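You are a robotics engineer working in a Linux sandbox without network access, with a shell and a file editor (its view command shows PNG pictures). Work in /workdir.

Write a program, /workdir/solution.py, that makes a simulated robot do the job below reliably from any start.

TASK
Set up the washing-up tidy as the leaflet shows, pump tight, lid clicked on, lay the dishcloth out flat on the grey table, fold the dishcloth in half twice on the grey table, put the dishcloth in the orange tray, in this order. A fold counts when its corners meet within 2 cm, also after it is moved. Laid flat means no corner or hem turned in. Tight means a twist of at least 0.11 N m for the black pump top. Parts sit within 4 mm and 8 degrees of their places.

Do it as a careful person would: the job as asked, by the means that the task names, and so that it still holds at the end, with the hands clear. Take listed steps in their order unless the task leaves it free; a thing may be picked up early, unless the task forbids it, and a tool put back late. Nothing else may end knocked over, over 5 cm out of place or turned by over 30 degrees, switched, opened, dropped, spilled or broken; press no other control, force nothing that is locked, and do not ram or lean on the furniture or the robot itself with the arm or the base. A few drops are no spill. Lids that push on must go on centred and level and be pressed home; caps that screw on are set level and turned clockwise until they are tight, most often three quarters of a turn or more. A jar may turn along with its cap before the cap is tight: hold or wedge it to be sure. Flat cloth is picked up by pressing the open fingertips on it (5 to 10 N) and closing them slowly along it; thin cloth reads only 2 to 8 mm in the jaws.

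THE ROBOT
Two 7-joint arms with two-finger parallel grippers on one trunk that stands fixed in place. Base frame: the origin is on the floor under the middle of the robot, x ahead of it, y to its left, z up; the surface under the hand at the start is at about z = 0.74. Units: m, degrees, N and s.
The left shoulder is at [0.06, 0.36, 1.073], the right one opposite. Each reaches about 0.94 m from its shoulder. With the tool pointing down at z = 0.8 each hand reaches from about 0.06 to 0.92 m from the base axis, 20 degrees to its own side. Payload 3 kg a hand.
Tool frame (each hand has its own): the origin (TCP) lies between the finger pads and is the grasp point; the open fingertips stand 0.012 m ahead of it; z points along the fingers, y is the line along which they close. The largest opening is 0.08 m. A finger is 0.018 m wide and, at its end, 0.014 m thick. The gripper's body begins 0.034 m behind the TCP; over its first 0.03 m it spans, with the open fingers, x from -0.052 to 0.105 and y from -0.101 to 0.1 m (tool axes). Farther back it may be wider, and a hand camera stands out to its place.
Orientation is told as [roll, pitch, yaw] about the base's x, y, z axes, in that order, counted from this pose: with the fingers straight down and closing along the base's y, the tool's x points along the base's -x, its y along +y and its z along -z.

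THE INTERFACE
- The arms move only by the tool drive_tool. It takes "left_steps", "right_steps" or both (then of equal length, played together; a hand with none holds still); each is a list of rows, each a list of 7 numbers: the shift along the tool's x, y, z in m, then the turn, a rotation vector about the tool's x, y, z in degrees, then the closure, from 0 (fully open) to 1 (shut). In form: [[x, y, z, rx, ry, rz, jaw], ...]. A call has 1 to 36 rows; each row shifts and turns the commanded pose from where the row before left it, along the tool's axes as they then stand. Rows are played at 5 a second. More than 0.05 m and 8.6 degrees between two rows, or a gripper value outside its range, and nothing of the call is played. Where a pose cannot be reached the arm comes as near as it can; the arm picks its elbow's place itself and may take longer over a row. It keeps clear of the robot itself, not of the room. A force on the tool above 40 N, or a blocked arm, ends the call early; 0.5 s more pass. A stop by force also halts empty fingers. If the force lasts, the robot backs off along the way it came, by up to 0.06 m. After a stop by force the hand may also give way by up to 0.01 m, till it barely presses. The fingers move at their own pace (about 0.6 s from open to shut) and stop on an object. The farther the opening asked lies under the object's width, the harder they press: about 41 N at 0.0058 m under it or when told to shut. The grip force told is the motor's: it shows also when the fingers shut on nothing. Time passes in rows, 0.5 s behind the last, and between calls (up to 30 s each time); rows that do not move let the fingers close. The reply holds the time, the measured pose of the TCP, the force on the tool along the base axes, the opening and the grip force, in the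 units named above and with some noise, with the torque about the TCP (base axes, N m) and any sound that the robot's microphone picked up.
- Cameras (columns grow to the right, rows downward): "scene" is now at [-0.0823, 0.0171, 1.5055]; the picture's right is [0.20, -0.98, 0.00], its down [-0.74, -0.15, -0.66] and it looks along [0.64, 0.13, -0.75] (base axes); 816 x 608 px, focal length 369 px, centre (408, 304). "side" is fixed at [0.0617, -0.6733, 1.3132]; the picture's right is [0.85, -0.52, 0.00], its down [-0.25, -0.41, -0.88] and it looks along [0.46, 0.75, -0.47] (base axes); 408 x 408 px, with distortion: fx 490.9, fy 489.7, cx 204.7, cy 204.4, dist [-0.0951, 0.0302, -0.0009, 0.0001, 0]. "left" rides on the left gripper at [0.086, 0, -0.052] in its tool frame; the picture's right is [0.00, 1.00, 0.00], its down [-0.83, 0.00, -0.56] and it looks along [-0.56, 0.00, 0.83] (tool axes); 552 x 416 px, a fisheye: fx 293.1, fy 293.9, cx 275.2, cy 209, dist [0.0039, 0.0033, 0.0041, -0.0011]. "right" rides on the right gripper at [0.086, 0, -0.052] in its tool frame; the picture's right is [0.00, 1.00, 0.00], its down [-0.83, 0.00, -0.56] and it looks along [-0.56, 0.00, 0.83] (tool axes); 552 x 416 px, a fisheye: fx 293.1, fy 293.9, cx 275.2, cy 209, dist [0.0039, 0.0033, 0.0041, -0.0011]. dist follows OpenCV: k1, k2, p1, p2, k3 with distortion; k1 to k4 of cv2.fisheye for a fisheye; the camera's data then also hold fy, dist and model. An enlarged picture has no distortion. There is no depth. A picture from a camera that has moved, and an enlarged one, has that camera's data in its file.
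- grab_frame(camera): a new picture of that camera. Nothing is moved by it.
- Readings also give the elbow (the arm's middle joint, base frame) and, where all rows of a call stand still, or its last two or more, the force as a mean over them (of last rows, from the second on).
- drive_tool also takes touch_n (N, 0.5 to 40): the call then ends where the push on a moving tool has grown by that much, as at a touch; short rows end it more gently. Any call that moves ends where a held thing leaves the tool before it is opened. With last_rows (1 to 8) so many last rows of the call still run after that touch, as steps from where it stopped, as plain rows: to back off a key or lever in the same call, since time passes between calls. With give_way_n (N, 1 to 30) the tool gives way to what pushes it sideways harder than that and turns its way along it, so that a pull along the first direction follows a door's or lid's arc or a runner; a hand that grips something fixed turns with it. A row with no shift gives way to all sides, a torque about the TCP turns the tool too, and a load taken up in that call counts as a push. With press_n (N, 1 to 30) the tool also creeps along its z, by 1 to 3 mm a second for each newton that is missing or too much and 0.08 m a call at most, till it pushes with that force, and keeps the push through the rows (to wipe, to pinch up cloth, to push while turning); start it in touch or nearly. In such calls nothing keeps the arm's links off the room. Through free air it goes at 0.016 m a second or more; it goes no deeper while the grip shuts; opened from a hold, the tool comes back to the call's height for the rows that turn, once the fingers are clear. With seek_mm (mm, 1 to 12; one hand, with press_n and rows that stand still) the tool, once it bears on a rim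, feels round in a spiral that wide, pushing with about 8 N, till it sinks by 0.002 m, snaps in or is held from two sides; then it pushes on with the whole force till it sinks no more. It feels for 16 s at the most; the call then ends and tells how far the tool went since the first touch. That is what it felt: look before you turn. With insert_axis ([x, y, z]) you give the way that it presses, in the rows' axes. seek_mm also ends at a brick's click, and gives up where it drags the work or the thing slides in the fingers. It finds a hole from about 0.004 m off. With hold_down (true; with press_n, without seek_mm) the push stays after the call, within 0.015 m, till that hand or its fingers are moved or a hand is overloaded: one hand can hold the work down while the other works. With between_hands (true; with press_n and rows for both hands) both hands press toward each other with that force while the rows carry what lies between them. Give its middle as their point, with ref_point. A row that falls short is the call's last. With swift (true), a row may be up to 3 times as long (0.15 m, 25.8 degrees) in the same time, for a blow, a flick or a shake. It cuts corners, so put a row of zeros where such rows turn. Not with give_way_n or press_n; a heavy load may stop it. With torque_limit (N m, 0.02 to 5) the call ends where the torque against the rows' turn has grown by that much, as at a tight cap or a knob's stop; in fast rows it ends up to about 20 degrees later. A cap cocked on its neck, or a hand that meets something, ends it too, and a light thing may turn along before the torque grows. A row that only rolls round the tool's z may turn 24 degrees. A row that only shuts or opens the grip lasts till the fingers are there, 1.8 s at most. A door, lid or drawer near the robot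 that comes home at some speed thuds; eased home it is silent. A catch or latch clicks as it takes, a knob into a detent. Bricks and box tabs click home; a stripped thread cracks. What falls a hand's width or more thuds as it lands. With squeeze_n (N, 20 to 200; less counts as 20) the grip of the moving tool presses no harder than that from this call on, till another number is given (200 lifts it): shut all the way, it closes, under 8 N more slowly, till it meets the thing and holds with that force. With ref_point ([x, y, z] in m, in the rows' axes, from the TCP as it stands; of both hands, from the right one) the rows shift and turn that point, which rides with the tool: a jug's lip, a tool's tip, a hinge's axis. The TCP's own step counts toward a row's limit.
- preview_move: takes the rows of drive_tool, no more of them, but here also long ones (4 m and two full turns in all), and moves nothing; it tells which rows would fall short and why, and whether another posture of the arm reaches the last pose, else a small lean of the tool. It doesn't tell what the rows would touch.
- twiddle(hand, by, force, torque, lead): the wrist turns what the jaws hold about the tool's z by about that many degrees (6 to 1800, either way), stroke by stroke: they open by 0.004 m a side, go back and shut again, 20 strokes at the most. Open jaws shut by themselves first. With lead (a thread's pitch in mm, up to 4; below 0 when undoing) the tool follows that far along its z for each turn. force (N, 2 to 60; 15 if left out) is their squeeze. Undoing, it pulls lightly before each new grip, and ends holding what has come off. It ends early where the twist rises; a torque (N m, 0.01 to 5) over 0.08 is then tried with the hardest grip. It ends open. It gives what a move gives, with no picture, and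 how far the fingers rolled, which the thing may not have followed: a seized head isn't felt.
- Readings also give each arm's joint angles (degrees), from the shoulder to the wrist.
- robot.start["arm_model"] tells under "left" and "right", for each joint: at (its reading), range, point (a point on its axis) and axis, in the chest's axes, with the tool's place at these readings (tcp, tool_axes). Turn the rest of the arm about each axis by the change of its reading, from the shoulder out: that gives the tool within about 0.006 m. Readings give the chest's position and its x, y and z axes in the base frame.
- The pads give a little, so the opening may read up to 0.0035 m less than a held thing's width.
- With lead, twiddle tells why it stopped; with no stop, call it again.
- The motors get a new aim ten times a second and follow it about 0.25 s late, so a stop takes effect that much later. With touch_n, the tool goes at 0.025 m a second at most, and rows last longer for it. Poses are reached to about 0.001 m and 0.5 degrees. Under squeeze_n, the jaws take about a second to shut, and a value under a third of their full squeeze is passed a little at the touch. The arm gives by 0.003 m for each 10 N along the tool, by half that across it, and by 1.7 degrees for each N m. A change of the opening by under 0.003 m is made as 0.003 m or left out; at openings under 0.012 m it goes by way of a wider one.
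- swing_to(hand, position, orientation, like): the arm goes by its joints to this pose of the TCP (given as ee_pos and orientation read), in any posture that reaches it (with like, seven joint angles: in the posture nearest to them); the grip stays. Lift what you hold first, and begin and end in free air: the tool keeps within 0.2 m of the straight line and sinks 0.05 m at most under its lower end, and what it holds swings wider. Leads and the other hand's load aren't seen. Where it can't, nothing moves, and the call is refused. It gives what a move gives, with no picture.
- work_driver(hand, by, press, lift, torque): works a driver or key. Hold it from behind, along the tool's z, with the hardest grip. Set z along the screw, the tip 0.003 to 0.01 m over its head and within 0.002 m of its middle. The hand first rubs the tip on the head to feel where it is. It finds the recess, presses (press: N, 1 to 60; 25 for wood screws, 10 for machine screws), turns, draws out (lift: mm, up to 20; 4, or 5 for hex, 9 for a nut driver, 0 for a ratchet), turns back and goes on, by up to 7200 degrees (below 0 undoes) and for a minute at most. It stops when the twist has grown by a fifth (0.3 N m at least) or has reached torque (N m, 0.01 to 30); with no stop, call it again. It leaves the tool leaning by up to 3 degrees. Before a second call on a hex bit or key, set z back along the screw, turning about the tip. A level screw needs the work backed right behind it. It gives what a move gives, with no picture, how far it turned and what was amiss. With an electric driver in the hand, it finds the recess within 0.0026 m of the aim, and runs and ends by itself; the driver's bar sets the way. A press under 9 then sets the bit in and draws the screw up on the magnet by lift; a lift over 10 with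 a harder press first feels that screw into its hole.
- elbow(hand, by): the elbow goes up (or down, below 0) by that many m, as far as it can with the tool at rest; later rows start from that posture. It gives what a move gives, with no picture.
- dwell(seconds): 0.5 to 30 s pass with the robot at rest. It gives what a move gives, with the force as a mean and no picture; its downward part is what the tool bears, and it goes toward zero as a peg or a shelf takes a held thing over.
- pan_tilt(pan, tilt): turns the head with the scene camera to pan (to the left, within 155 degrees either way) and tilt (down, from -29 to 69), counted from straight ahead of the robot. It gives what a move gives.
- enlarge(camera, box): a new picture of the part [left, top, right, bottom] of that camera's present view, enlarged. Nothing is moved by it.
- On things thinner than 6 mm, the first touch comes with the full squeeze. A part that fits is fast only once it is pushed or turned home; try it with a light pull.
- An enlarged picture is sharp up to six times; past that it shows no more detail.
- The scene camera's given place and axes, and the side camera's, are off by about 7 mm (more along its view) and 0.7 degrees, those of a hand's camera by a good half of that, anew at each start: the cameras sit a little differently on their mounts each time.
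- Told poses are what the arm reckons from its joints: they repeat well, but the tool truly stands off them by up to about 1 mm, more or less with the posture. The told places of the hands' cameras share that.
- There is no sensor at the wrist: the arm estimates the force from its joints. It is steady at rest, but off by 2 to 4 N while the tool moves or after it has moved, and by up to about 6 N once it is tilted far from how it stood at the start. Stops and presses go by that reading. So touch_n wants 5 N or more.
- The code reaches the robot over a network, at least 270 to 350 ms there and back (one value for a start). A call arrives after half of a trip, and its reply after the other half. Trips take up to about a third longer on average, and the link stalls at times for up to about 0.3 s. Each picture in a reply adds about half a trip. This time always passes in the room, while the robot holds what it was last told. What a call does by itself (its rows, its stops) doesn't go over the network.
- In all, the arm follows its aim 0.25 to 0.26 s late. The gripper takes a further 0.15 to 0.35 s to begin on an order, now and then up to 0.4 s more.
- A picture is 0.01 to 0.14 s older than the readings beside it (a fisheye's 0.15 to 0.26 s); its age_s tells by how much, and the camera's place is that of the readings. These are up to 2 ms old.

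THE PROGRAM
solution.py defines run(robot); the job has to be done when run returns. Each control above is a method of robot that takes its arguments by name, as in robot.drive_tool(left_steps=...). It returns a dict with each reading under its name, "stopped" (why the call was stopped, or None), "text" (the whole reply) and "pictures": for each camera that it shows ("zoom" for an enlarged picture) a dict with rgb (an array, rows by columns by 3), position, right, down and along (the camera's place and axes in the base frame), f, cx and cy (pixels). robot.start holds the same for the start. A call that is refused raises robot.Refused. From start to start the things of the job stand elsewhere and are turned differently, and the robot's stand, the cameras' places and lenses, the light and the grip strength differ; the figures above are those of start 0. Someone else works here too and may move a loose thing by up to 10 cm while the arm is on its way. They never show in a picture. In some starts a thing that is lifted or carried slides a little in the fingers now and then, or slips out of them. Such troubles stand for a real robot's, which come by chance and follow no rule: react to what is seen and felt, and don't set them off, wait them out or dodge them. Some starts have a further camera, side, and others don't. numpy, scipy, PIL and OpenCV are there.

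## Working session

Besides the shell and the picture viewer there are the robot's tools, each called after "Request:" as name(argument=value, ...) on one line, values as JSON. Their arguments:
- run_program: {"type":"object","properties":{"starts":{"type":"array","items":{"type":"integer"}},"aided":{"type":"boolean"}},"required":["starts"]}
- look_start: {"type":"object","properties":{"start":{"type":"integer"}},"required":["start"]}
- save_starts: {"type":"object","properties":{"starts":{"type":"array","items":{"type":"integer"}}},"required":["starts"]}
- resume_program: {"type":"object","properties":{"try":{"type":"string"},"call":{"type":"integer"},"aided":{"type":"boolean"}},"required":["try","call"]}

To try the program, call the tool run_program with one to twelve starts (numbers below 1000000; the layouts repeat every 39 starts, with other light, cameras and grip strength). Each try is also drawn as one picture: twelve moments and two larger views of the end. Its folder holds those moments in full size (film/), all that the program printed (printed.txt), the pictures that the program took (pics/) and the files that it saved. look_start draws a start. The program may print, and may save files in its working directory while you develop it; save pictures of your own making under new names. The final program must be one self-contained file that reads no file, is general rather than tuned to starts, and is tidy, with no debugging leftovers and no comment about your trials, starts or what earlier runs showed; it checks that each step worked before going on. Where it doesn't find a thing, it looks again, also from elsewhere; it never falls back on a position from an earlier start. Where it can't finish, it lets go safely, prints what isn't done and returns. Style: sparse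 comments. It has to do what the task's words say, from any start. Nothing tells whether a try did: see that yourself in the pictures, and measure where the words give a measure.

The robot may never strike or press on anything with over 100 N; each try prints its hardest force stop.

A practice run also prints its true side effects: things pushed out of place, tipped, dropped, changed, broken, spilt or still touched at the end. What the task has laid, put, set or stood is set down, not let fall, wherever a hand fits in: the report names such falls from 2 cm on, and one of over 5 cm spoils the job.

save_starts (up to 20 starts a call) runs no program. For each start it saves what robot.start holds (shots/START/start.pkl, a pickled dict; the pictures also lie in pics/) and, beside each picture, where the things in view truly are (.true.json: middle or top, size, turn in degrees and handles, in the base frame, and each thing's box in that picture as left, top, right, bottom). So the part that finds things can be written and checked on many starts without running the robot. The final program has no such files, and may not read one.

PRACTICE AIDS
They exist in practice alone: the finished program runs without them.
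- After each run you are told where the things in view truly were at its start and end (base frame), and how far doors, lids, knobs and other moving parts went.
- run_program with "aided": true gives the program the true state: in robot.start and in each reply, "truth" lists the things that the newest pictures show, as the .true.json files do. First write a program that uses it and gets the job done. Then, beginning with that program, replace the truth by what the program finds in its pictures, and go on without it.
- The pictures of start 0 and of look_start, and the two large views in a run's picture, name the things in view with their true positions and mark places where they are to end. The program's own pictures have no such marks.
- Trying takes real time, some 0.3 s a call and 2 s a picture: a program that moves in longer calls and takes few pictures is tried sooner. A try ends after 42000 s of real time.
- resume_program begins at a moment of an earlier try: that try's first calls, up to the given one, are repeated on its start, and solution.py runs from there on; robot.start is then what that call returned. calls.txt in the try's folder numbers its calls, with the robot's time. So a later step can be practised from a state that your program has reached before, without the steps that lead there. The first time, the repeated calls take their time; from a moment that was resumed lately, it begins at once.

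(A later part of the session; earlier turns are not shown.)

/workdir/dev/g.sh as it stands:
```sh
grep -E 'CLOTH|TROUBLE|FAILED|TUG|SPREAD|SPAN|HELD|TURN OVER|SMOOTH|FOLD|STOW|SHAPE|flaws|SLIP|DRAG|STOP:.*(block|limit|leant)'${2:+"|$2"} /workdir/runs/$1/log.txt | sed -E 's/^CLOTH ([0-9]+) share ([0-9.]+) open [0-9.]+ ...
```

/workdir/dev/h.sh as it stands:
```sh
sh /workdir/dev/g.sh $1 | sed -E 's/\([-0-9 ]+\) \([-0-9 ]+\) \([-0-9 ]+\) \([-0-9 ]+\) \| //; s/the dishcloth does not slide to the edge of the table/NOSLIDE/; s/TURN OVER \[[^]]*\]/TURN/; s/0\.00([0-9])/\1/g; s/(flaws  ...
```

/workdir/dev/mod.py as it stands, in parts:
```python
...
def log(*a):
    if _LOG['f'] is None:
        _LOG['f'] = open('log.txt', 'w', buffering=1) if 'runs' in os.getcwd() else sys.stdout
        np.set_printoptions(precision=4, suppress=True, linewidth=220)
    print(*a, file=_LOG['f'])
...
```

Request:
run_program(starts=[1054,1056,1057,1058,1059,1060,1062,1063,1064,1066,1068,1070], aided=true)

```text
start 1054: the program ran to its end; ended at 1382 s after 526 calls; force stops 0; side effects: none; picture: runs/044_start1054/film.png
truly, at the start (base frame, m): tidy base middle [0.639, 0.334, 0.751], turned -78.0 degrees; brown soap bottle middle [0.508, 0.442, 0.789], turned -70.0 degrees; brush dish middle [0.359, 0.332, 0.754], turned -24.0 degrees; steel tin middle [0.584, 0.497, 0.777], turned -160.0 degrees; round pot brush middle [0.335, 0.472, 0.772], turned 103.0 degrees; black pump top middle [0.469, 0.185, 0.754], turned 125.0 degrees; wooden tin lid middle [0.37, 0.124, 0.748], turned 59.0 degrees; dishcloth middle [0.548, 0.036, 0.758], its own corners [[0.511, 0.053, 0.741], [0.495, -0.03, 0.761], [0.538, -0.049, 0.741], [0.661, 0.138, 0.741]],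 30% lying open; grey table top [0.648, 0.09, 0.74], turned -90.0 degrees; tray top [0.573, -0.156, 0.744], turned -101.0 degrees; pump block middle [0.507, 0.358, 0.768], turned -121.0 degrees; orange tray middle [0.573, -0.156, 0.751], turned -101.0 degrees
truly, at the end (base frame, m): tidy base middle [0.639, 0.334, 0.751], turned -78.0 degrees; brown soap bottle middle [0.508, 0.442, 0.789], turned -70.0 degrees; brush dish middle [0.359, 0.332, 0.754], turned -24.0 degrees; steel tin middle [0.584, 0.497, 0.777], turned -160.0 degrees; round pot brush middle [0.335, 0.472, 0.772], turned 103.0 degrees; black pump top middle [0.469, 0.185, 0.754], turned 125.0 degrees; wooden tin lid middle [0.369, 0.135, 0.748], turned 50.0 degrees; dishcloth middle [0.476, -0.022, 0.741], its own corners [[0.311, 0.12, 0.742], [0.309, -0.157, 0.742], [0.643, -0.161, 0.747], [0.644, 0.113, 0.741]], 99% lying open; grey table top [0.648, 0.09, 0.74], turned -90.0 degrees; tray top [0.839, -0.239, 0.744], turned -90.0 degrees; drip stand insert middle [0.774, -0.635, 0.937], turned -90.0 degrees; drip stand middle [0.779, -0.635, 0.926], turned -90.0 degrees

start 1056: the program ran to its end; ended at 1131 s after 452 calls; force stops 0; side effects: none; picture: runs/044_start1056/film.png
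truly, at the start (base frame, m): tidy base middle [0.598, 0.44, 0.751], turned -4.0 degrees; brown soap bottle middle [0.401, 0.389, 0.789], turned -25.0 degrees; brush dish middle [0.36, 0.129, 0.754], turned 49.0 degrees; steel tin middle [0.612, 0.201, 0.777], turned -81.0 degrees; round pot brush middle [0.424, 0.495, 0.772], turned -159.0 degrees; black pump top middle [0.602, 0.292, 0.754], turned -131.0 degrees; wooden tin lid middle [0.448, 0.202, 0.748], turned 20.0 degrees; dishcloth middle [0.54, 0.022, 0.759], its own corners [[0.514, 0.025, 0.741], [0.48, -0.049, 0.75], [0.543, -0.064, 0.743], [0.619, 0.145, 0.741]], 29% lying open; grey table top [0.648, 0.09, 0.74], turned -90.0 degrees; tray top [0.506, -0.174, 0.744], turned -80.0 degrees; pump block middle [0.511, 0.35, 0.768], turned -91.0 degrees; orange tray middle [0.506, -0.174, 0.751], turned -80.0 degrees
truly, at the end (base frame, m): tidy base middle [0.598, 0.44, 0.751], turned -4.0 degrees; brown soap bottle middle [0.401, 0.389, 0.789], turned -25.0 degrees; brush dish middle [0.36, 0.129, 0.754], turned 49.0 degrees; steel tin middle [0.612, 0.201, 0.777], turned -81.0 degrees; round pot brush middle [0.424, 0.495, 0.772], turned -159.0 degrees; black pump top middle [0.602, 0.292, 0.754], turned -131.0 degrees; wooden tin lid middle [0.448, 0.202, 0.748], turned 20.0 degrees; dishcloth middle [0.477, -0.021, 0.742], its own corners [[0.643, -0.157, 0.741], [0.646, 0.114, 0.744], [0.319, 0.108, 0.774], [0.31, -0.156, 0.741]], 99% lying open; grey table top [0.648, 0.09, 0.74], turned -90.0 degrees; tray top [0.84, -0.239, 0.744], turned -90.0 degrees; drip stand insert middle [0.774, -0.635, 0.937], turned -90.0 degrees; drip stand middle [0.779, -0.635, 0.926], turned -90.0 degrees

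start 1057: the program ran to its end; ended at 1158 s after 498 calls; force stops 0; side effects: none; picture: runs/044_start1057/film.png
truly, at the start (base frame, m): tidy base middle [0.759, 0.449, 0.751], turned 121.0 degrees; brown soap bottle middle [0.608, 0.539, 0.789], turned -74.0 degrees; brush dish middle [0.462, 0.564, 0.754], turned -55.0 degrees; steel tin middle [0.585, 0.318, 0.777], turned -85.0 degrees; round pot brush middle [0.532, 0.446, 0.772], turned -2.0 degrees; black pump top middle [0.434, 0.436, 0.754], turned -164.0 degrees; wooden tin lid middle [0.506, 0.298, 0.748], turned -26.0 degrees; dishcloth middle [0.666, 0.116, 0.757], its own corners [[0.64, 0.136, 0.741], [0.625, 0.034, 0.764], [0.656, 0.018, 0.752], [0.768, 0.213, 0.741]], 30% lying open; grey table top [0.748, 0.19, 0.74], turned -90.0 degrees; tray top [0.574, -0.051, 0.744], turned -97.0 degrees; orange tray middle [0.574, -0.051, 0.751], turned -97.0 degrees; pump block middle [0.624, 0.462, 0.768], turned -72.0 degrees
truly, at the end (base frame, m): tidy base middle [0.759, 0.449, 0.751], turned 121.0 degrees; brown soap bottle middle [0.608, 0.539, 0.789], turned -74.0 degrees; brush dish middle [0.462, 0.564, 0.754], turned -55.0 degrees; steel tin middle [0.585, 0.318, 0.777], turned -85.0 degrees; round pot brush middle [0.532, 0.446, 0.772], turned -2.0 degrees; black pump top middle [0.434, 0.436, 0.754], turned -164.0 degrees; wooden tin lid middle [0.506, 0.298, 0.748], turned -26.0 degrees; dishcloth middle [0.614, -0.033, 0.741], its own corners [[0.486, 0.142, 0.741], [0.42, -0.127, 0.741], [0.741, -0.206, 0.741], [0.808, 0.061, 0.743]], 100% lying open; grey table top [0.748, 0.19, 0.74], turned -90.0 degrees; tray top [0.94, -0.142, 0.744], turned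 -90.0 degrees

start 1058: the program ran to its end; ended at 1585 s after 610 calls; force stops 0; side effects: none; picture: runs/044_start1058/film.png
truly, at the start (base frame, m): tidy base middle [0.697, 0.333, 0.751], turned 71.0 degrees; brown soap bottle middle [0.64, 0.515, 0.789], turned -145.0 degrees; brush dish middle [0.395, 0.522, 0.754], turned 77.0 degrees; steel tin middle [0.413, 0.235, 0.777], turned -12.0 degrees; round pot brush middle [0.429, 0.337, 0.772], turned 83.0 degrees; black pump top middle [0.511, 0.507, 0.754], turned 51.0 degrees; wooden tin lid middle [0.572, 0.243, 0.748], turned 114.0 degrees; dishcloth middle [0.655, 0.064, 0.758], its own corners [[0.624, 0.071, 0.741], [0.581, 0.01, 0.746], [0.639, -0.007, 0.75], [0.664, 0.117, 0.759]], 25% lying open; grey table top [0.698, 0.14, 0.74], turned -90.0 degrees; tray top [0.642, -0.128, 0.744], turned -72.0 degrees; pump block middle [0.552, 0.363, 0.768], turned -121.0 degrees; orange tray middle [0.642, -0.128, 0.751], turned -72.0 degrees
truly, at the end (base frame, m): tidy base middle [0.697, 0.333, 0.751], turned 71.0 degrees; brown soap bottle middle [0.64, 0.515, 0.789], turned -145.0 degrees; brush dish middle [0.395, 0.522, 0.754], turned 77.0 degrees; steel tin middle [0.413, 0.235, 0.777], turned -12.0 degrees; round pot brush middle [0.429, 0.337, 0.772], turned 83.0 degrees; black pump top middle [0.511, 0.507, 0.754], turned 51.0 degrees; wooden tin lid middle [0.572, 0.243, 0.748], turned 114.0 degrees; dishcloth middle [0.526, -0.006, 0.741], its own corners [[0.695, 0.128, 0.745], [0.692, -0.143, 0.741], [0.359, -0.144, 0.741], [0.36, 0.133, 0.741]], 100% lying open; grey table top [0.698, 0.14, 0.74], turned -90.0 degrees; tray top [0.889, -0.19, 0.744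], turned -90.0 degrees

start 1059: the program ran to its end; ended at 1695 s after 635 calls; force stops 0; side effects: none; picture: runs/044_start1059/film.png
truly, at the start (base frame, m): tidy base middle [0.712, 0.293, 0.751], turned 89.0 degrees; brown soap bottle middle [0.718, 0.522, 0.789], turned 74.0 degrees; brush dish middle [0.611, 0.445, 0.754], turned 25.0 degrees; steel tin middle [0.447, 0.201, 0.777], turned -145.0 degrees; round pot brush middle [0.613, 0.197, 0.772], turned -21.0 degrees; black pump top middle [0.418, 0.46, 0.754], turned 96.0 degrees; wooden tin lid middle [0.605, 0.279, 0.748], turned -152.0 degrees; dishcloth middle [0.592, 0.032, 0.759], its own corners [[0.576, 0.046, 0.741], [0.543, -0.019, 0.768], [0.567, -0.038, 0.808], [0.712, 0.113, 0.745]], 21% lying open; grey table top [0.698, 0.09, 0.74], turned -90.0 degrees; tray top [0.551, -0.172, 0.744], turned -82.0 degrees; pump block middle [0.527, 0.359, 0.768], turned -111.0 degrees; orange tray middle [0.551, -0.172, 0.751], turned -82.0 degrees
truly, at the end (base frame, m): tidy base middle [0.712, 0.293, 0.751], turned 89.0 degrees; brown soap bottle middle [0.718, 0.522, 0.789], turned 74.0 degrees; brush dish middle [0.611, 0.445, 0.754], turned 25.0 degrees; steel tin middle [0.447, 0.201, 0.777], turned -145.0 degrees; round pot brush middle [0.613, 0.197, 0.772], turned -21.0 degrees; black pump top middle [0.418, 0.46, 0.754], turned 96.0 degrees; wooden tin lid middle [0.605, 0.279, 0.748], turned -152.0 degrees; dishcloth middle [0.526, -0.021, 0.741], its own corners [[0.694, 0.114, 0.742], [0.69, -0.161, 0.742], [0.356, -0.158, 0.743], [0.36, 0.118, 0.741]], 100% lying open; grey table top [0.698, 0.09, 0.74], turned -90.0 degrees; tray top [0.89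, -0.241, 0.744], turned -90.0 degrees

start 1060: the program ran to its end; ended at 1941 s after 730 calls; force stops 0; side effects: none; picture: runs/044_start1060/film.png
truly, at the start (base frame, m): tidy base middle [0.7, 0.364, 0.751], turned -75.0 degrees; brown soap bottle middle [0.577, 0.483, 0.789], turned 6.0 degrees; brush dish middle [0.472, 0.481, 0.754], turned -88.0 degrees; steel tin middle [0.418, 0.559, 0.777], turned -31.0 degrees; round pot brush middle [0.426, 0.353, 0.772], turned -134.0 degrees; black pump top middle [0.541, 0.243, 0.754], turned -145.0 degrees; wooden tin lid middle [0.389, 0.453, 0.748], turned -166.0 degrees; dishcloth middle [0.634, 0.075, 0.758], its own corners [[0.61, 0.084, 0.741], [0.593, 0.035, 0.759], [0.62, -0.007, 0.748], [0.717, 0.128, 0.741]], 26% lying open; grey table top [0.698, 0.14, 0.74], turned -90.0 degrees; tray top [0.586, -0.132, 0.744], turned -70.0 degrees; pump block middle [0.507, 0.406, 0.768], turned -107.0 degrees; orange tray middle [0.586, -0.132, 0.751], turned -70.0 degrees
truly, at the end (base frame, m): tidy base middle [0.7, 0.364, 0.751], turned -75.0 degrees; brown soap bottle middle [0.577, 0.483, 0.789], turned 6.0 degrees; brush dish middle [0.472, 0.481, 0.754], turned -88.0 degrees; steel tin middle [0.418, 0.559, 0.777], turned -31.0 degrees; round pot brush middle [0.426, 0.353, 0.772], turned -134.0 degrees; black pump top middle [0.541, 0.243, 0.754], turned -145.0 degrees; wooden tin lid middle [0.389, 0.453, 0.748], turned -166.0 degrees; dishcloth middle [0.527, -0.002, 0.742], its own corners [[0.689, -0.142, 0.742], [0.694, 0.122, 0.754], [0.364, 0.141, 0.741], [0.357, -0.132, 0.744]], 100% lying open; grey table top [0.698, 0.14, 0.74], turned -90.0 degrees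; tray top [0.889, -0.191, 0.744], turned -90.0 degrees

start 1062: the program ran to its end; ended at 1442 s after 551 calls; force stops 0; side effects: none; picture: runs/044_start1062/film.png
truly, at the start (base frame, m): tidy base middle [0.793, 0.359, 0.751], turned 101.0 degrees; brown soap bottle middle [0.576, 0.505, 0.789], turned 75.0 degrees; brush dish middle [0.509, 0.406, 0.754], turned 81.0 degrees; steel tin middle [0.613, 0.214, 0.777], turned 105.0 degrees; round pot brush middle [0.501, 0.482, 0.772], turned 8.0 degrees; black pump top middle [0.703, 0.486, 0.761], turned 25.0 degrees; wooden tin lid middle [0.539, 0.315, 0.748], turned -16.0 degrees; dishcloth middle [0.678, -0.014, 0.757], its own corners [[0.653, -0.008, 0.741], [0.63, -0.069, 0.749], [0.662, -0.104, 0.741], [0.769, 0.093, 0.751]], 28% lying open; grey table top [0.748, 0.09, 0.74], turned -90.0 degrees; tray top [0.659, -0.226, 0.744], turned -87.0 degrees; pump block middle [0.61, 0.397, 0.768], turned -68.0 degrees; orange tray middle [0.659, -0.226, 0.751], turned -87.0 degrees
truly, at the end (base frame, m): tidy base middle [0.793, 0.359, 0.751], turned 101.0 degrees; brown soap bottle middle [0.576, 0.505, 0.789], turned 75.0 degrees; brush dish middle [0.509, 0.406, 0.754], turned 81.0 degrees; steel tin middle [0.613, 0.214, 0.777], turned 105.0 degrees; round pot brush middle [0.501, 0.482, 0.772], turned 8.0 degrees; black pump top middle [0.703, 0.486, 0.761], turned 25.0 degrees; wooden tin lid middle [0.539, 0.315, 0.748], turned -16.0 degrees; dishcloth middle [0.574, -0.026, 0.741], its own corners [[0.741, 0.111, 0.744], [0.741, -0.161, 0.741], [0.41, -0.164, 0.749], [0.408, 0.112, 0.745]], 100% lying open; grey table top [0.748, 0.09, 0.74], turned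 -90.0 degrees; tray top [0.939, -0.241, 0.744], turned -90.0 degrees

start 1063: the program ran to its end; ended at 1206 s after 496 calls; force stops 0; side effects: none; picture: runs/044_start1063/film.png
truly, at the start (base frame, m): tidy base middle [0.68, 0.413, 0.751], turned -90.0 degrees; brown soap bottle middle [0.567, 0.46, 0.789], turned 0.0 degrees; brush dish middle [0.511, 0.246, 0.754], turned -95.0 degrees; steel tin middle [0.5, 0.352, 0.777], turned -94.0 degrees; round pot brush middle [0.474, 0.457, 0.772], turned -112.0 degrees; black pump top middle [0.57, 0.336, 0.791], turned -66.0 degrees; wooden tin lid middle [0.333, 0.266, 0.748], turned -1.0 degrees; dishcloth middle [0.57, 0.122, 0.756], its own corners [[0.524, 0.119, 0.741], [0.516, 0.036, 0.773], [0.576, 0.04, 0.741], [0.58, 0.194, 0.751]], 30% lying open; grey table top [0.648, 0.14, 0.74], turned -90.0 degrees; tray top [0.569, -0.138, 0.744], turned -90.0 degrees; pump block middle [0.578, 0.339, 0.768], turned -66.0 degrees; orange tray middle [0.569, -0.138, 0.751], turned -90.0 degrees
truly, at the end (base frame, m): tidy base middle [0.68, 0.413, 0.751], turned -90.0 degrees; brown soap bottle middle [0.567, 0.46, 0.789], turned 0.0 degrees; brush dish middle [0.511, 0.246, 0.754], turned -95.0 degrees; steel tin middle [0.5, 0.352, 0.777], turned -94.0 degrees; round pot brush middle [0.474, 0.457, 0.772], turned -112.0 degrees; black pump top middle [0.57, 0.336, 0.791], turned -66.0 degrees; wooden tin lid middle [0.333, 0.266, 0.748], turned -1.0 degrees; dishcloth middle [0.489, -0.009, 0.741], its own corners [[0.655, 0.13, 0.742], [0.657, -0.146, 0.741], [0.322, -0.149, 0.742], [0.323, 0.126, 0.743]], 100% lying open; grey table top [0.648, 0.14, 0.74], turned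 -90.0 degrees; tray top [0.838, -0.189, 0.744], turned -90.0 degrees; drip stand insert middle [0.774, -0.585, 0.937], turned -90.0 degrees; drip stand middle [0.779, -0.585, 0.926], turned -90.0 degrees

start 1064: the program ran to its end; ended at 1258 s after 497 calls; force stops 0; side effects: none; picture: runs/044_start1064/film.png
truly, at the start (base frame, m): tidy base middle [0.609, 0.369, 0.751], turned -91.0 degrees; brown soap bottle middle [0.507, 0.394, 0.789], turned -85.0 degrees; brush dish middle [0.416, 0.358, 0.754], turned -128.0 degrees; steel tin middle [0.421, 0.494, 0.777], turned 167.0 degrees; round pot brush middle [0.406, 0.275, 0.772], turned -96.0 degrees; black pump top middle [0.715, 0.353, 0.754], turned -38.0 degrees; wooden tin lid middle [0.334, 0.202, 0.748], turned -119.0 degrees; dishcloth middle [0.558, 0.041, 0.758], its own corners [[0.535, 0.049, 0.741], [0.5, 0.018, 0.761], [0.539, -0.05, 0.741], [0.661, 0.136, 0.741]], 29% lying open; grey table top [0.648, 0.09, 0.74], turned -90.0 degrees; tray top [0.512, -0.226, 0.744], turned -94.0 degrees; pump block middle [0.523, 0.269, 0.768], turned -87.0 degrees; orange tray middle [0.512, -0.226, 0.751], turned -94.0 degrees; tidy leaflet middle [0.871, 0.299, 0.873], turned -90.0 degrees
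truly, at the end (base frame, m): tidy base middle [0.609, 0.369, 0.751], turned -91.0 degrees; brown soap bottle middle [0.507, 0.394, 0.789], turned -85.0 degrees; brush dish middle [0.416, 0.358, 0.754], turned -128.0 degrees; steel tin middle [0.421, 0.494, 0.777], turned 167.0 degrees; round pot brush middle [0.406, 0.275, 0.772], turned -96.0 degrees; black pump top middle [0.715, 0.353, 0.754], turned -38.0 degrees; wooden tin lid middle [0.334, 0.202, 0.748], turned -119.0 degrees; dishcloth middle [0.485, -0.026, 0.741], its own corners [[0.654, 0.111, 0.741], [0.651, -0.166, 0.741], [0.316, -0.163, 0.741], [0.319, 0.112, 0.741]], 99% lying open; grey table top [0.648, 0.09, 0.74], turned -90.0 degrees; tray top [0.841, -0.239, 0.744], turned -90.0 degrees; drip stand insert middle [0.774, -0.635, 0.937], turned -90.0 degrees; drip stand middle [0.779, -0.635, 0.926], turned -90.0 degrees; pump block middle [0.523, 0.269, 0.768], turned -87.0 degrees

start 1066: the program ran to its end; ended at 2473 s after 1019 calls; force stops 0; side effects: none; picture: runs/044_start1066/film.png
truly, at the start (base frame, m): tidy base middle [0.718, 0.392, 0.751], turned -85.0 degrees; brown soap bottle middle [0.401, 0.41, 0.789], turned 42.0 degrees; brush dish middle [0.517, 0.528, 0.754], turned 177.0 degrees; steel tin middle [0.41, 0.502, 0.777], turned 135.0 degrees; round pot brush middle [0.498, 0.318, 0.772], turned -108.0 degrees; black pump top middle [0.589, 0.332, 0.754], turned 158.0 degrees; wooden tin lid middle [0.424, 0.14, 0.748], turned -115.0 degrees; dishcloth middle [0.567, 0.053, 0.759], its own corners [[0.541, 0.073, 0.741], [0.495, 0.026, 0.752], [0.541, -0.029, 0.752], [0.656, 0.147, 0.754]], 20% lying open; grey table top [0.698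, 0.14, 0.74], turned -90.0 degrees; tray top [0.597, -0.137, 0.744], turned -113.0 degrees; pump block middle [0.607, 0.421, 0.768], turned -76.0 degrees; orange tray middle [0.597, -0.137, 0.751], turned -113.0 degrees
truly, at the end (base frame, m): tidy base middle [0.718, 0.392, 0.751], turned -85.0 degrees; brown soap bottle middle [0.401, 0.41, 0.789], turned 42.0 degrees; brush dish middle [0.517, 0.528, 0.754], turned 177.0 degrees; steel tin middle [0.41, 0.502, 0.777], turned 135.0 degrees; round pot brush middle [0.498, 0.318, 0.772], turned -108.0 degrees; black pump top middle [0.589, 0.332, 0.754], turned 158.0 degrees; wooden tin lid middle [0.419, 0.161, 0.748], turned -131.0 degrees; dishcloth middle [0.537, -0.011, 0.742], its own corners [[0.369, 0.127, 0.741], [0.402, -0.112, 0.774], [0.703, -0.15, 0.745], [0.703, 0.125, 0.745]], 98% lying open; grey table top [0.698, 0.14, 0.74], turned -90.0 degrees; tray top [0.89, -0.192, 0.744], turned -90.0 degrees

start 1068: the program ran to its end; ended at 1317 s after 519 calls; force stops 0; side effects: none; picture: runs/044_start1068/film.png
truly, at the start (base frame, m): tidy base middle [0.658, 0.422, 0.751], turned 93.0 degrees; brown soap bottle middle [0.677, 0.209, 0.789], turned 122.0 degrees; brush dish middle [0.359, 0.453, 0.754], turned -62.0 degrees; steel tin middle [0.353, 0.243, 0.777], turned -118.0 degrees; round pot brush middle [0.458, 0.33, 0.772], turned 173.0 degrees; black pump top middle [0.531, 0.362, 0.791], turned -72.0 degrees; wooden tin lid middle [0.568, 0.229, 0.748], turned -129.0 degrees; dishcloth middle [0.588, -0.006, 0.758], its own corners [[0.544, 0.007, 0.741], [0.516, -0.059, 0.758], [0.601, -0.106, 0.745], [0.689, 0.097, 0.741]], 32% lying open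; grey table top [0.648, 0.09, 0.74], turned -90.0 degrees; tray top [0.559, -0.179, 0.744], turned -90.0 degrees; pump block middle [0.54, 0.365, 0.768], turned -72.0 degrees; orange tray middle [0.559, -0.179, 0.751], turned -90.0 degrees
truly, at the end (base frame, m): tidy base middle [0.658, 0.422, 0.751], turned 93.0 degrees; brown soap bottle middle [0.677, 0.209, 0.789], turned 122.0 degrees; brush dish middle [0.359, 0.453, 0.754], turned -62.0 degrees; steel tin middle [0.353, 0.243, 0.777], turned -118.0 degrees; round pot brush middle [0.458, 0.33, 0.772], turned 173.0 degrees; black pump top middle [0.531, 0.362, 0.791], turned -72.0 degrees; wooden tin lid middle [0.568, 0.229, 0.748], turned -129.0 degrees; dishcloth middle [0.484, -0.025, 0.741], its own corners [[0.65, 0.114, 0.747], [0.651, -0.163, 0.741], [0.317, -0.165, 0.741], [0.318, 0.112, 0.741]], 100% lying open; grey table top [0.648, 0.09, 0.74], turned -90.0 degrees; tray top [0.841, -0.239, 0.744], turned -90.0 degrees; drip stand insert middle [0.774, -0.635, 0.937], turned -90.0 degrees; drip stand middle [0.779, -0.635, 0.926], turned -90.0 degrees

start 1070: the program crashed; ended at 1754 s after 726 calls; force stops 4, the hardest at 60 N; side effects: none; picture: runs/044_start1070/film.png
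truly, at the start (base frame, m): tidy base middle [0.679, 0.396, 0.751], turned 104.0 degrees; brown soap bottle middle [0.528, 0.462, 0.789], turned -7.0 degrees; brush dish middle [0.318, 0.277, 0.754], turned -31.0 degrees; steel tin middle [0.395, 0.103, 0.777], turned -40.0 degrees; round pot brush middle [0.444, 0.362, 0.772], turned 146.0 degrees; black pump top middle [0.482, 0.205, 0.754], turned 92.0 degrees; wooden tin lid middle [0.649, 0.223, 0.748], turned -105.0 degrees; dishcloth middle [0.573, 0.032, 0.757], its own corners [[0.546, 0.046, 0.741], [0.51, -0.003, 0.765], [0.583, -0.063, 0.742], [0.655, 0.14, 0.744]], 30% lying open; grey table top [0.648, 0.09, 0.74], turned -90.0 degrees; tray top [0.549, -0.167, 0.744], turned -94.0 degrees; orange tray middle [0.549, -0.167, 0.751], turned -94.0 degrees; pump block middle [0.557, 0.357, 0.768], turned -89.0 degrees; tidy leaflet middle [0.878, 0.274, 0.873], turned -93.0 degrees
truly, at the end (base frame, m): tidy base middle [0.679, 0.396, 0.751], turned 104.0 degrees; brown soap bottle middle [0.528, 0.462, 0.789], turned -7.0 degrees; brush dish middle [0.318, 0.277, 0.754], turned -31.0 degrees; steel tin middle [0.395, 0.103, 0.777], turned -40.0 degrees; round pot brush middle [0.444, 0.362, 0.772], turned 146.0 degrees; black pump top middle [0.482, 0.205, 0.754], turned 92.0 degrees; wooden tin lid middle [0.649, 0.223, 0.748], turned -105.0 degrees; dishcloth middle [0.473, -0.017, 0.743], its own corners [[0.622, 0.13, 0.751], [0.644, -0.125, 0.752], [0.321, -0.164, 0.75], [0.317, 0.086, 0.77]], 93% lying open; grey table top [0.648, 0.09, 0.74], turned -90.0 degrees; tray top [0.843, -0.241, 0.744], turned -90.0 degrees; orange tray middle [0.843, -0.241, 0.751], turned -90.0 degrees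; tidy leaflet middle [0.878, 0.274, 0.873], turned -93.0 degrees; pump block middle [0.557, 0.357, 0.768], turned -89.0 degrees
Traceback (most recent call last):
  File "solution.py", line 2243, in run
    w = Laundry(body, room, eyes); w.home = eyes.find_tray(); w.make_room(); w.lay_flat()
                                                                             ~~~~~~~~~~^^
  File "solution.py", line 1972, in lay_flat
    raise Trouble('the dishcloth does not lie flat')
<run_path>.Trouble: the dishcloth does not lie flat
```

```bash
cd /workdir; cat > dev/s5.py <<'E'
import glob,sys,numpy as np,collections
np.set_printoptions(suppress=True,linewidth=200,precision=1)
R=[];M=collections.Counter()
for f in sorted(glob.glob('/workdir/runs/%s_start*/log.txt'%sys.argv[1])):
    n=int(f.split('/')[3][9:]); k=0; ms=[]
    for l in open(f):
        if l.startswith('SAMPLE'): R.append(list(map(float,l.split()[1:]))+[n]); k+=1
        if l.startswith('MISS'): w=l.split(); M[tuple(w[1:3])+(' '.join(w[3:]),)]+=1; ms.append(w[1]+'/'+w[2])
    print(n,k//2,ms,end='; ')
R=np.array(R); print(); print(M)
print('ex ey ez over zbefore helddy heldz')
for o in sorted(set(R[:,0])):
  for i in sorted(set(R[:,1])):
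    r=R[(R[:,0]==o)&(R[:,1]==i)][:,4:11]; med=np.median(r,0); d=np.hypot(r[:,0]-med[0],r[:,1]-med[1])
    print(o,i,len(r),'med',med,'mad',1.48*np.median(abs(r-med),0),'dev pct',np.percentile(d,[50,80,90,95]),'>12:',(d>12).sum(),'z>15',(r[:,2]>15).sum())
np.save('/tmp/R.npy',R)
E
python3 dev/s5.py 044; sh dev/h.sh 044_start1070 | cut -c1-200 | head -60
```

```text
1054 7 ['15/50', '15/50', '19/50', '19/50', '19/38']; 1056 1 ['19/38', '19/50', '19/50', '15/25', '15/25', '15/50', '15/50', '15/38', '15/38', '19/38', '19/25']; 1057 4 ['15/38', '19/38', '15/25', '19/50', '19/25', '15/38', '15/25', '15/50']; 1058 12 []; 1059 12 []; 1060 12 []; 1062 12 []; 1063 4 ['15/38', '15/50', '15/38', '19/50', '19/38', '19/50', '19/38', '15/50']; 1064 4 ['19/50', '19/38', '15/50', '15/38', '19/50', '15/38', '15/50', '19/38']; 1066 7 ['19/25', '19/25', '15/38', '15/25', '15/38']; 1068 4 ['19/50', '15/50', '15/50', '15/38', '19/50', '19/38', '15/38', '19/38']; 1070 0 []; 
Counter({('15', '50', 'the hands cannot do that together'): 8, ('19', '50', 'the hands cannot do that together'): 8, ('19', '38', 'the hands cannot do that together'): 8, ('15', '38', 'the hands cannot do that together'): 6, ('15', '25', 'neither hand can do that'): 4, ('19', '50', 'neither hand can do that'): 3, ('15', '50', 'neither hand can do that'): 3, ('15', '38', 'neither hand can do that'): 3, ('19', '38', 'neither hand can do that'): 2, ('19', '25', 'neither hand can do that'): 2, ('19', '25', 'the grip has missed'): 2, ('15', '38', 'the grip has missed'): 2, ('15', '38', 'the dishcloth does not slide to the edge of the table'): 1, ('15', '25', 'the grip has missed'): 1})
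ex ey ez over zbefore helddy heldz
15.0 25.0 34 med [-3.5 -2.   2.  12.  -4.  -8.   8. ] mad [2.2 1.5 1.5 3.  4.4 1.5 1.5] dev pct [ 2.5  3.1  3.3 11.2] >12: 2 z>15 0
15.0 38.0 20 med [-5.  -2.   2.  12.5 -3.  -6.   6.5] mad [3.  1.5 1.5 2.2 3.7 1.5 2.2] dev pct [2.5 3.7 5.1 5.8] >12: 1 z>15 0
15.0 50.0 22 med [-6. -2.  3. 12. -4. -4.  1.] mad [3.  1.5 3.  1.5 3.  0.  3.7] dev pct [2.5 4.8 5.1 6. ] >12: 1 z>15 0
19.0 25.0 36 med [-3.5 -2.   1.5 16.  -4.5 -7.   9. ] mad [2.2 1.5 0.7 1.5 5.2 3.  2.2] dev pct [1.9 3.  3.7 7.2] >12: 2 z>15 0
19.0 38.0 24 med [-5.  -2.   2.  16.  -5.  -5.   6.5] mad [3.  1.5 1.5 1.5 5.9 1.5 3.7] dev pct [2.6 4.  4.4 4.5] >12: 0 z>15 0
19.0 50.0 22 med [-4.  -2.   2.5 17.  -6.  -4.   2.5] mad [3.7 1.5 2.2 1.5 4.4 1.5 2.2] dev pct [2.7 4.4 5.1 5.1] >12: 0 z>15 0
(+3) C3 0.30 h59 65 97 215 144 TUG 0.09 0.22 
C4 0.40 h57 63 159 250 164 TUG 0.09 0.28 
(+1) C6 0.48 h41 109 178 233 209 SPREAD away [0.09, 0.14] nip 0 HELD [22, 27] SPAN 0.208 22 25 
C7 0.94 h28 267 324 263 319 TURN 0.33 
C8 0.94 h28 274 327 265 319 HELD [19, 19] 
C9 0.98 h28 271 335 270 322 SMOOTH !! neither hand can do that 
C10 0.98 h28 271 335 271 322 flaws [0.36 2.31 1.67 1.63 0.68 0.49 0.44] TURN 0.33 
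C11 0.96 h29 271 333 274 308 HELD [18, 19] 
C12 0.99 h28 274 333 273 325 SMOOTH !! neither hand can do that 
C13 0.99 h28 274 334 274 325 flaws [0.12 1.72 1.76 1.15 0.48 0.73 0.52] TURN 0.33 
C14 0.98 h28 276 333 273 319 HELD [19, 19] 
C15 0.99 h28 271 335 270 322 SMOOTH !! neither hand can do that 
C16 0.99 h28 271 335 270 322 flaws [0.24 2.09 1.63 1.5 0.54 0.43 0.48] TURN 0.33 
C17 0.97 h29 271 334 275 307 HELD [18, 16] 
(+1) C19 0.98 h28 257 334 275 320 SMOOTH !! neither hand can do that 
C20 0.98 h28 257 336 276 320 flaws [0.48 3.3 1.7 1.99 0.38 0.52 0.5 ] 
C21 0.87 h26 278 334 245 251 TURN 0.33 
(+2) C24 0.56 h39 257 226 89 262 HELD [22, 0.0] !! the grip has missed 
(+2) C27 0.69 h40 277 250 130 287 SPREAD away [0.09, 0.07] nip 2 HELD [32, 22] SPAN 0.277 32 22 
C28 0.92 h38 265 323 238 317 TURN 0.33 
C29 0.81 h41 269 278 198 312 #308 t772.7 drive[6] R[0.4178,-0.0171,0.7542] STOP:row 6 (right hand): the force on the tool passed its limit !! a hand was stopped: stopped in row 6 (right hand
(+1) C31 0.84 h39 269 301 225 290 TURN 0.33 
C32 0.77 h40 270 260 183 304 !! the hands cannot do that together 
(+1) C34 0.82 h40 267 306 205 284 TURN 0.33 
C35 0.77 h40 269 290 175 298 !! the hands cannot do that together 
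(+1) C37 0.82 h40 268 321 200 276 SPREAD away [0.15, 0.07] nip 0 #368 t902.7 drive[6] L[0.576,-0.102,0.752] STOP:row 6 (right hand): the force on the tool passed its limit at !! a hand was s
C38 0.82 h40 269 322 200 277 SPREAD away [0.13, 0.07] nip 1 HELD [32, 42] SPAN 0.236 29 21 
C39 0.99 h32 264 318 265 320 SMOOTH !! neither hand can do that 
C40 0.99 h32 266 318 265 328 TURN 0.33 
(+1) C42 0.93 h28 265 287 277 324 !! the hands cannot do that together 
(+1) C44 0.97 h28 266 309 272 323 SMOOTH !! neither hand can do that 
C45 0.98 h28 266 309 272 324 SPREAD away [0.13, 0.08] nip 0 #450 t1095.2 drive[8] L[0.6262,-0.126,0.7516] STOP:row 1 (right hand): the force on the tool passed its limit !! a hand was stoppe
C46 0.97 h28 267 311 271 325 SPREAD away [0.22, 0.11] nip 1 HELD [25, 43] SPAN 0.229 25 22 
C47 0.98 h31 258 316 267 317 SMOOTH !! neither hand can do that 
C48 0.99 h31 259 316 267 323 TURN 0.33 
C49 0.96 h28 258 299 277 327 !! the hands cannot do that together 
(+1) C51 0.98 h28 262 312 269 327 SMOOTH !! neither hand can do that 
C52 0.99 h28 262 312 269 328 SPREAD away [0.12, 0.09] nip 0 #521 t1268.8 drive[6] L[0.6296,-0.1458,0.7538] STOP:row 6 (right hand): the force on the tool passed its limi !! a hand was stoppe
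C53 0.98 h28 261 312 270 327 SPREAD away [0.13, 0.09] nip 1 HELD [19, 24] SPAN 0.281 19 24 
C54 0.93 h42 233 306 268 317 TURN 0.33 
(+2) C57 0.75 h41 188 289 266 259 HELD [16, 18] 
C58 0.73 h26 201 273 268 231 TURN 0.33 
(+1) C60 0.77 h28 195 270 271 271 HELD [16, 19] 
C61 0.91 h40 252 277 269 317 flaws [1.81 6.25 1.67 1.54 0.66 1.53 1.7 ] TURN 0.33 
(+3) C65 0.68 h40 184 276 267 216 !! NOSLIDE 
(+1) C67 0.72 h41 204 260 269 251 SPREAD away [0.21, 0.10] nip 1 HELD [32, 34] SPAN 0.227 29 21 
C68 0.98 h29 262 313 260 308 SMOOTH !! neither hand can do that 
C69 0.99 h29 266 328 263 308 TURN 0.33 
(+2) C72 0.86 h30 270 321 238 261 HELD [16, 16] 
```

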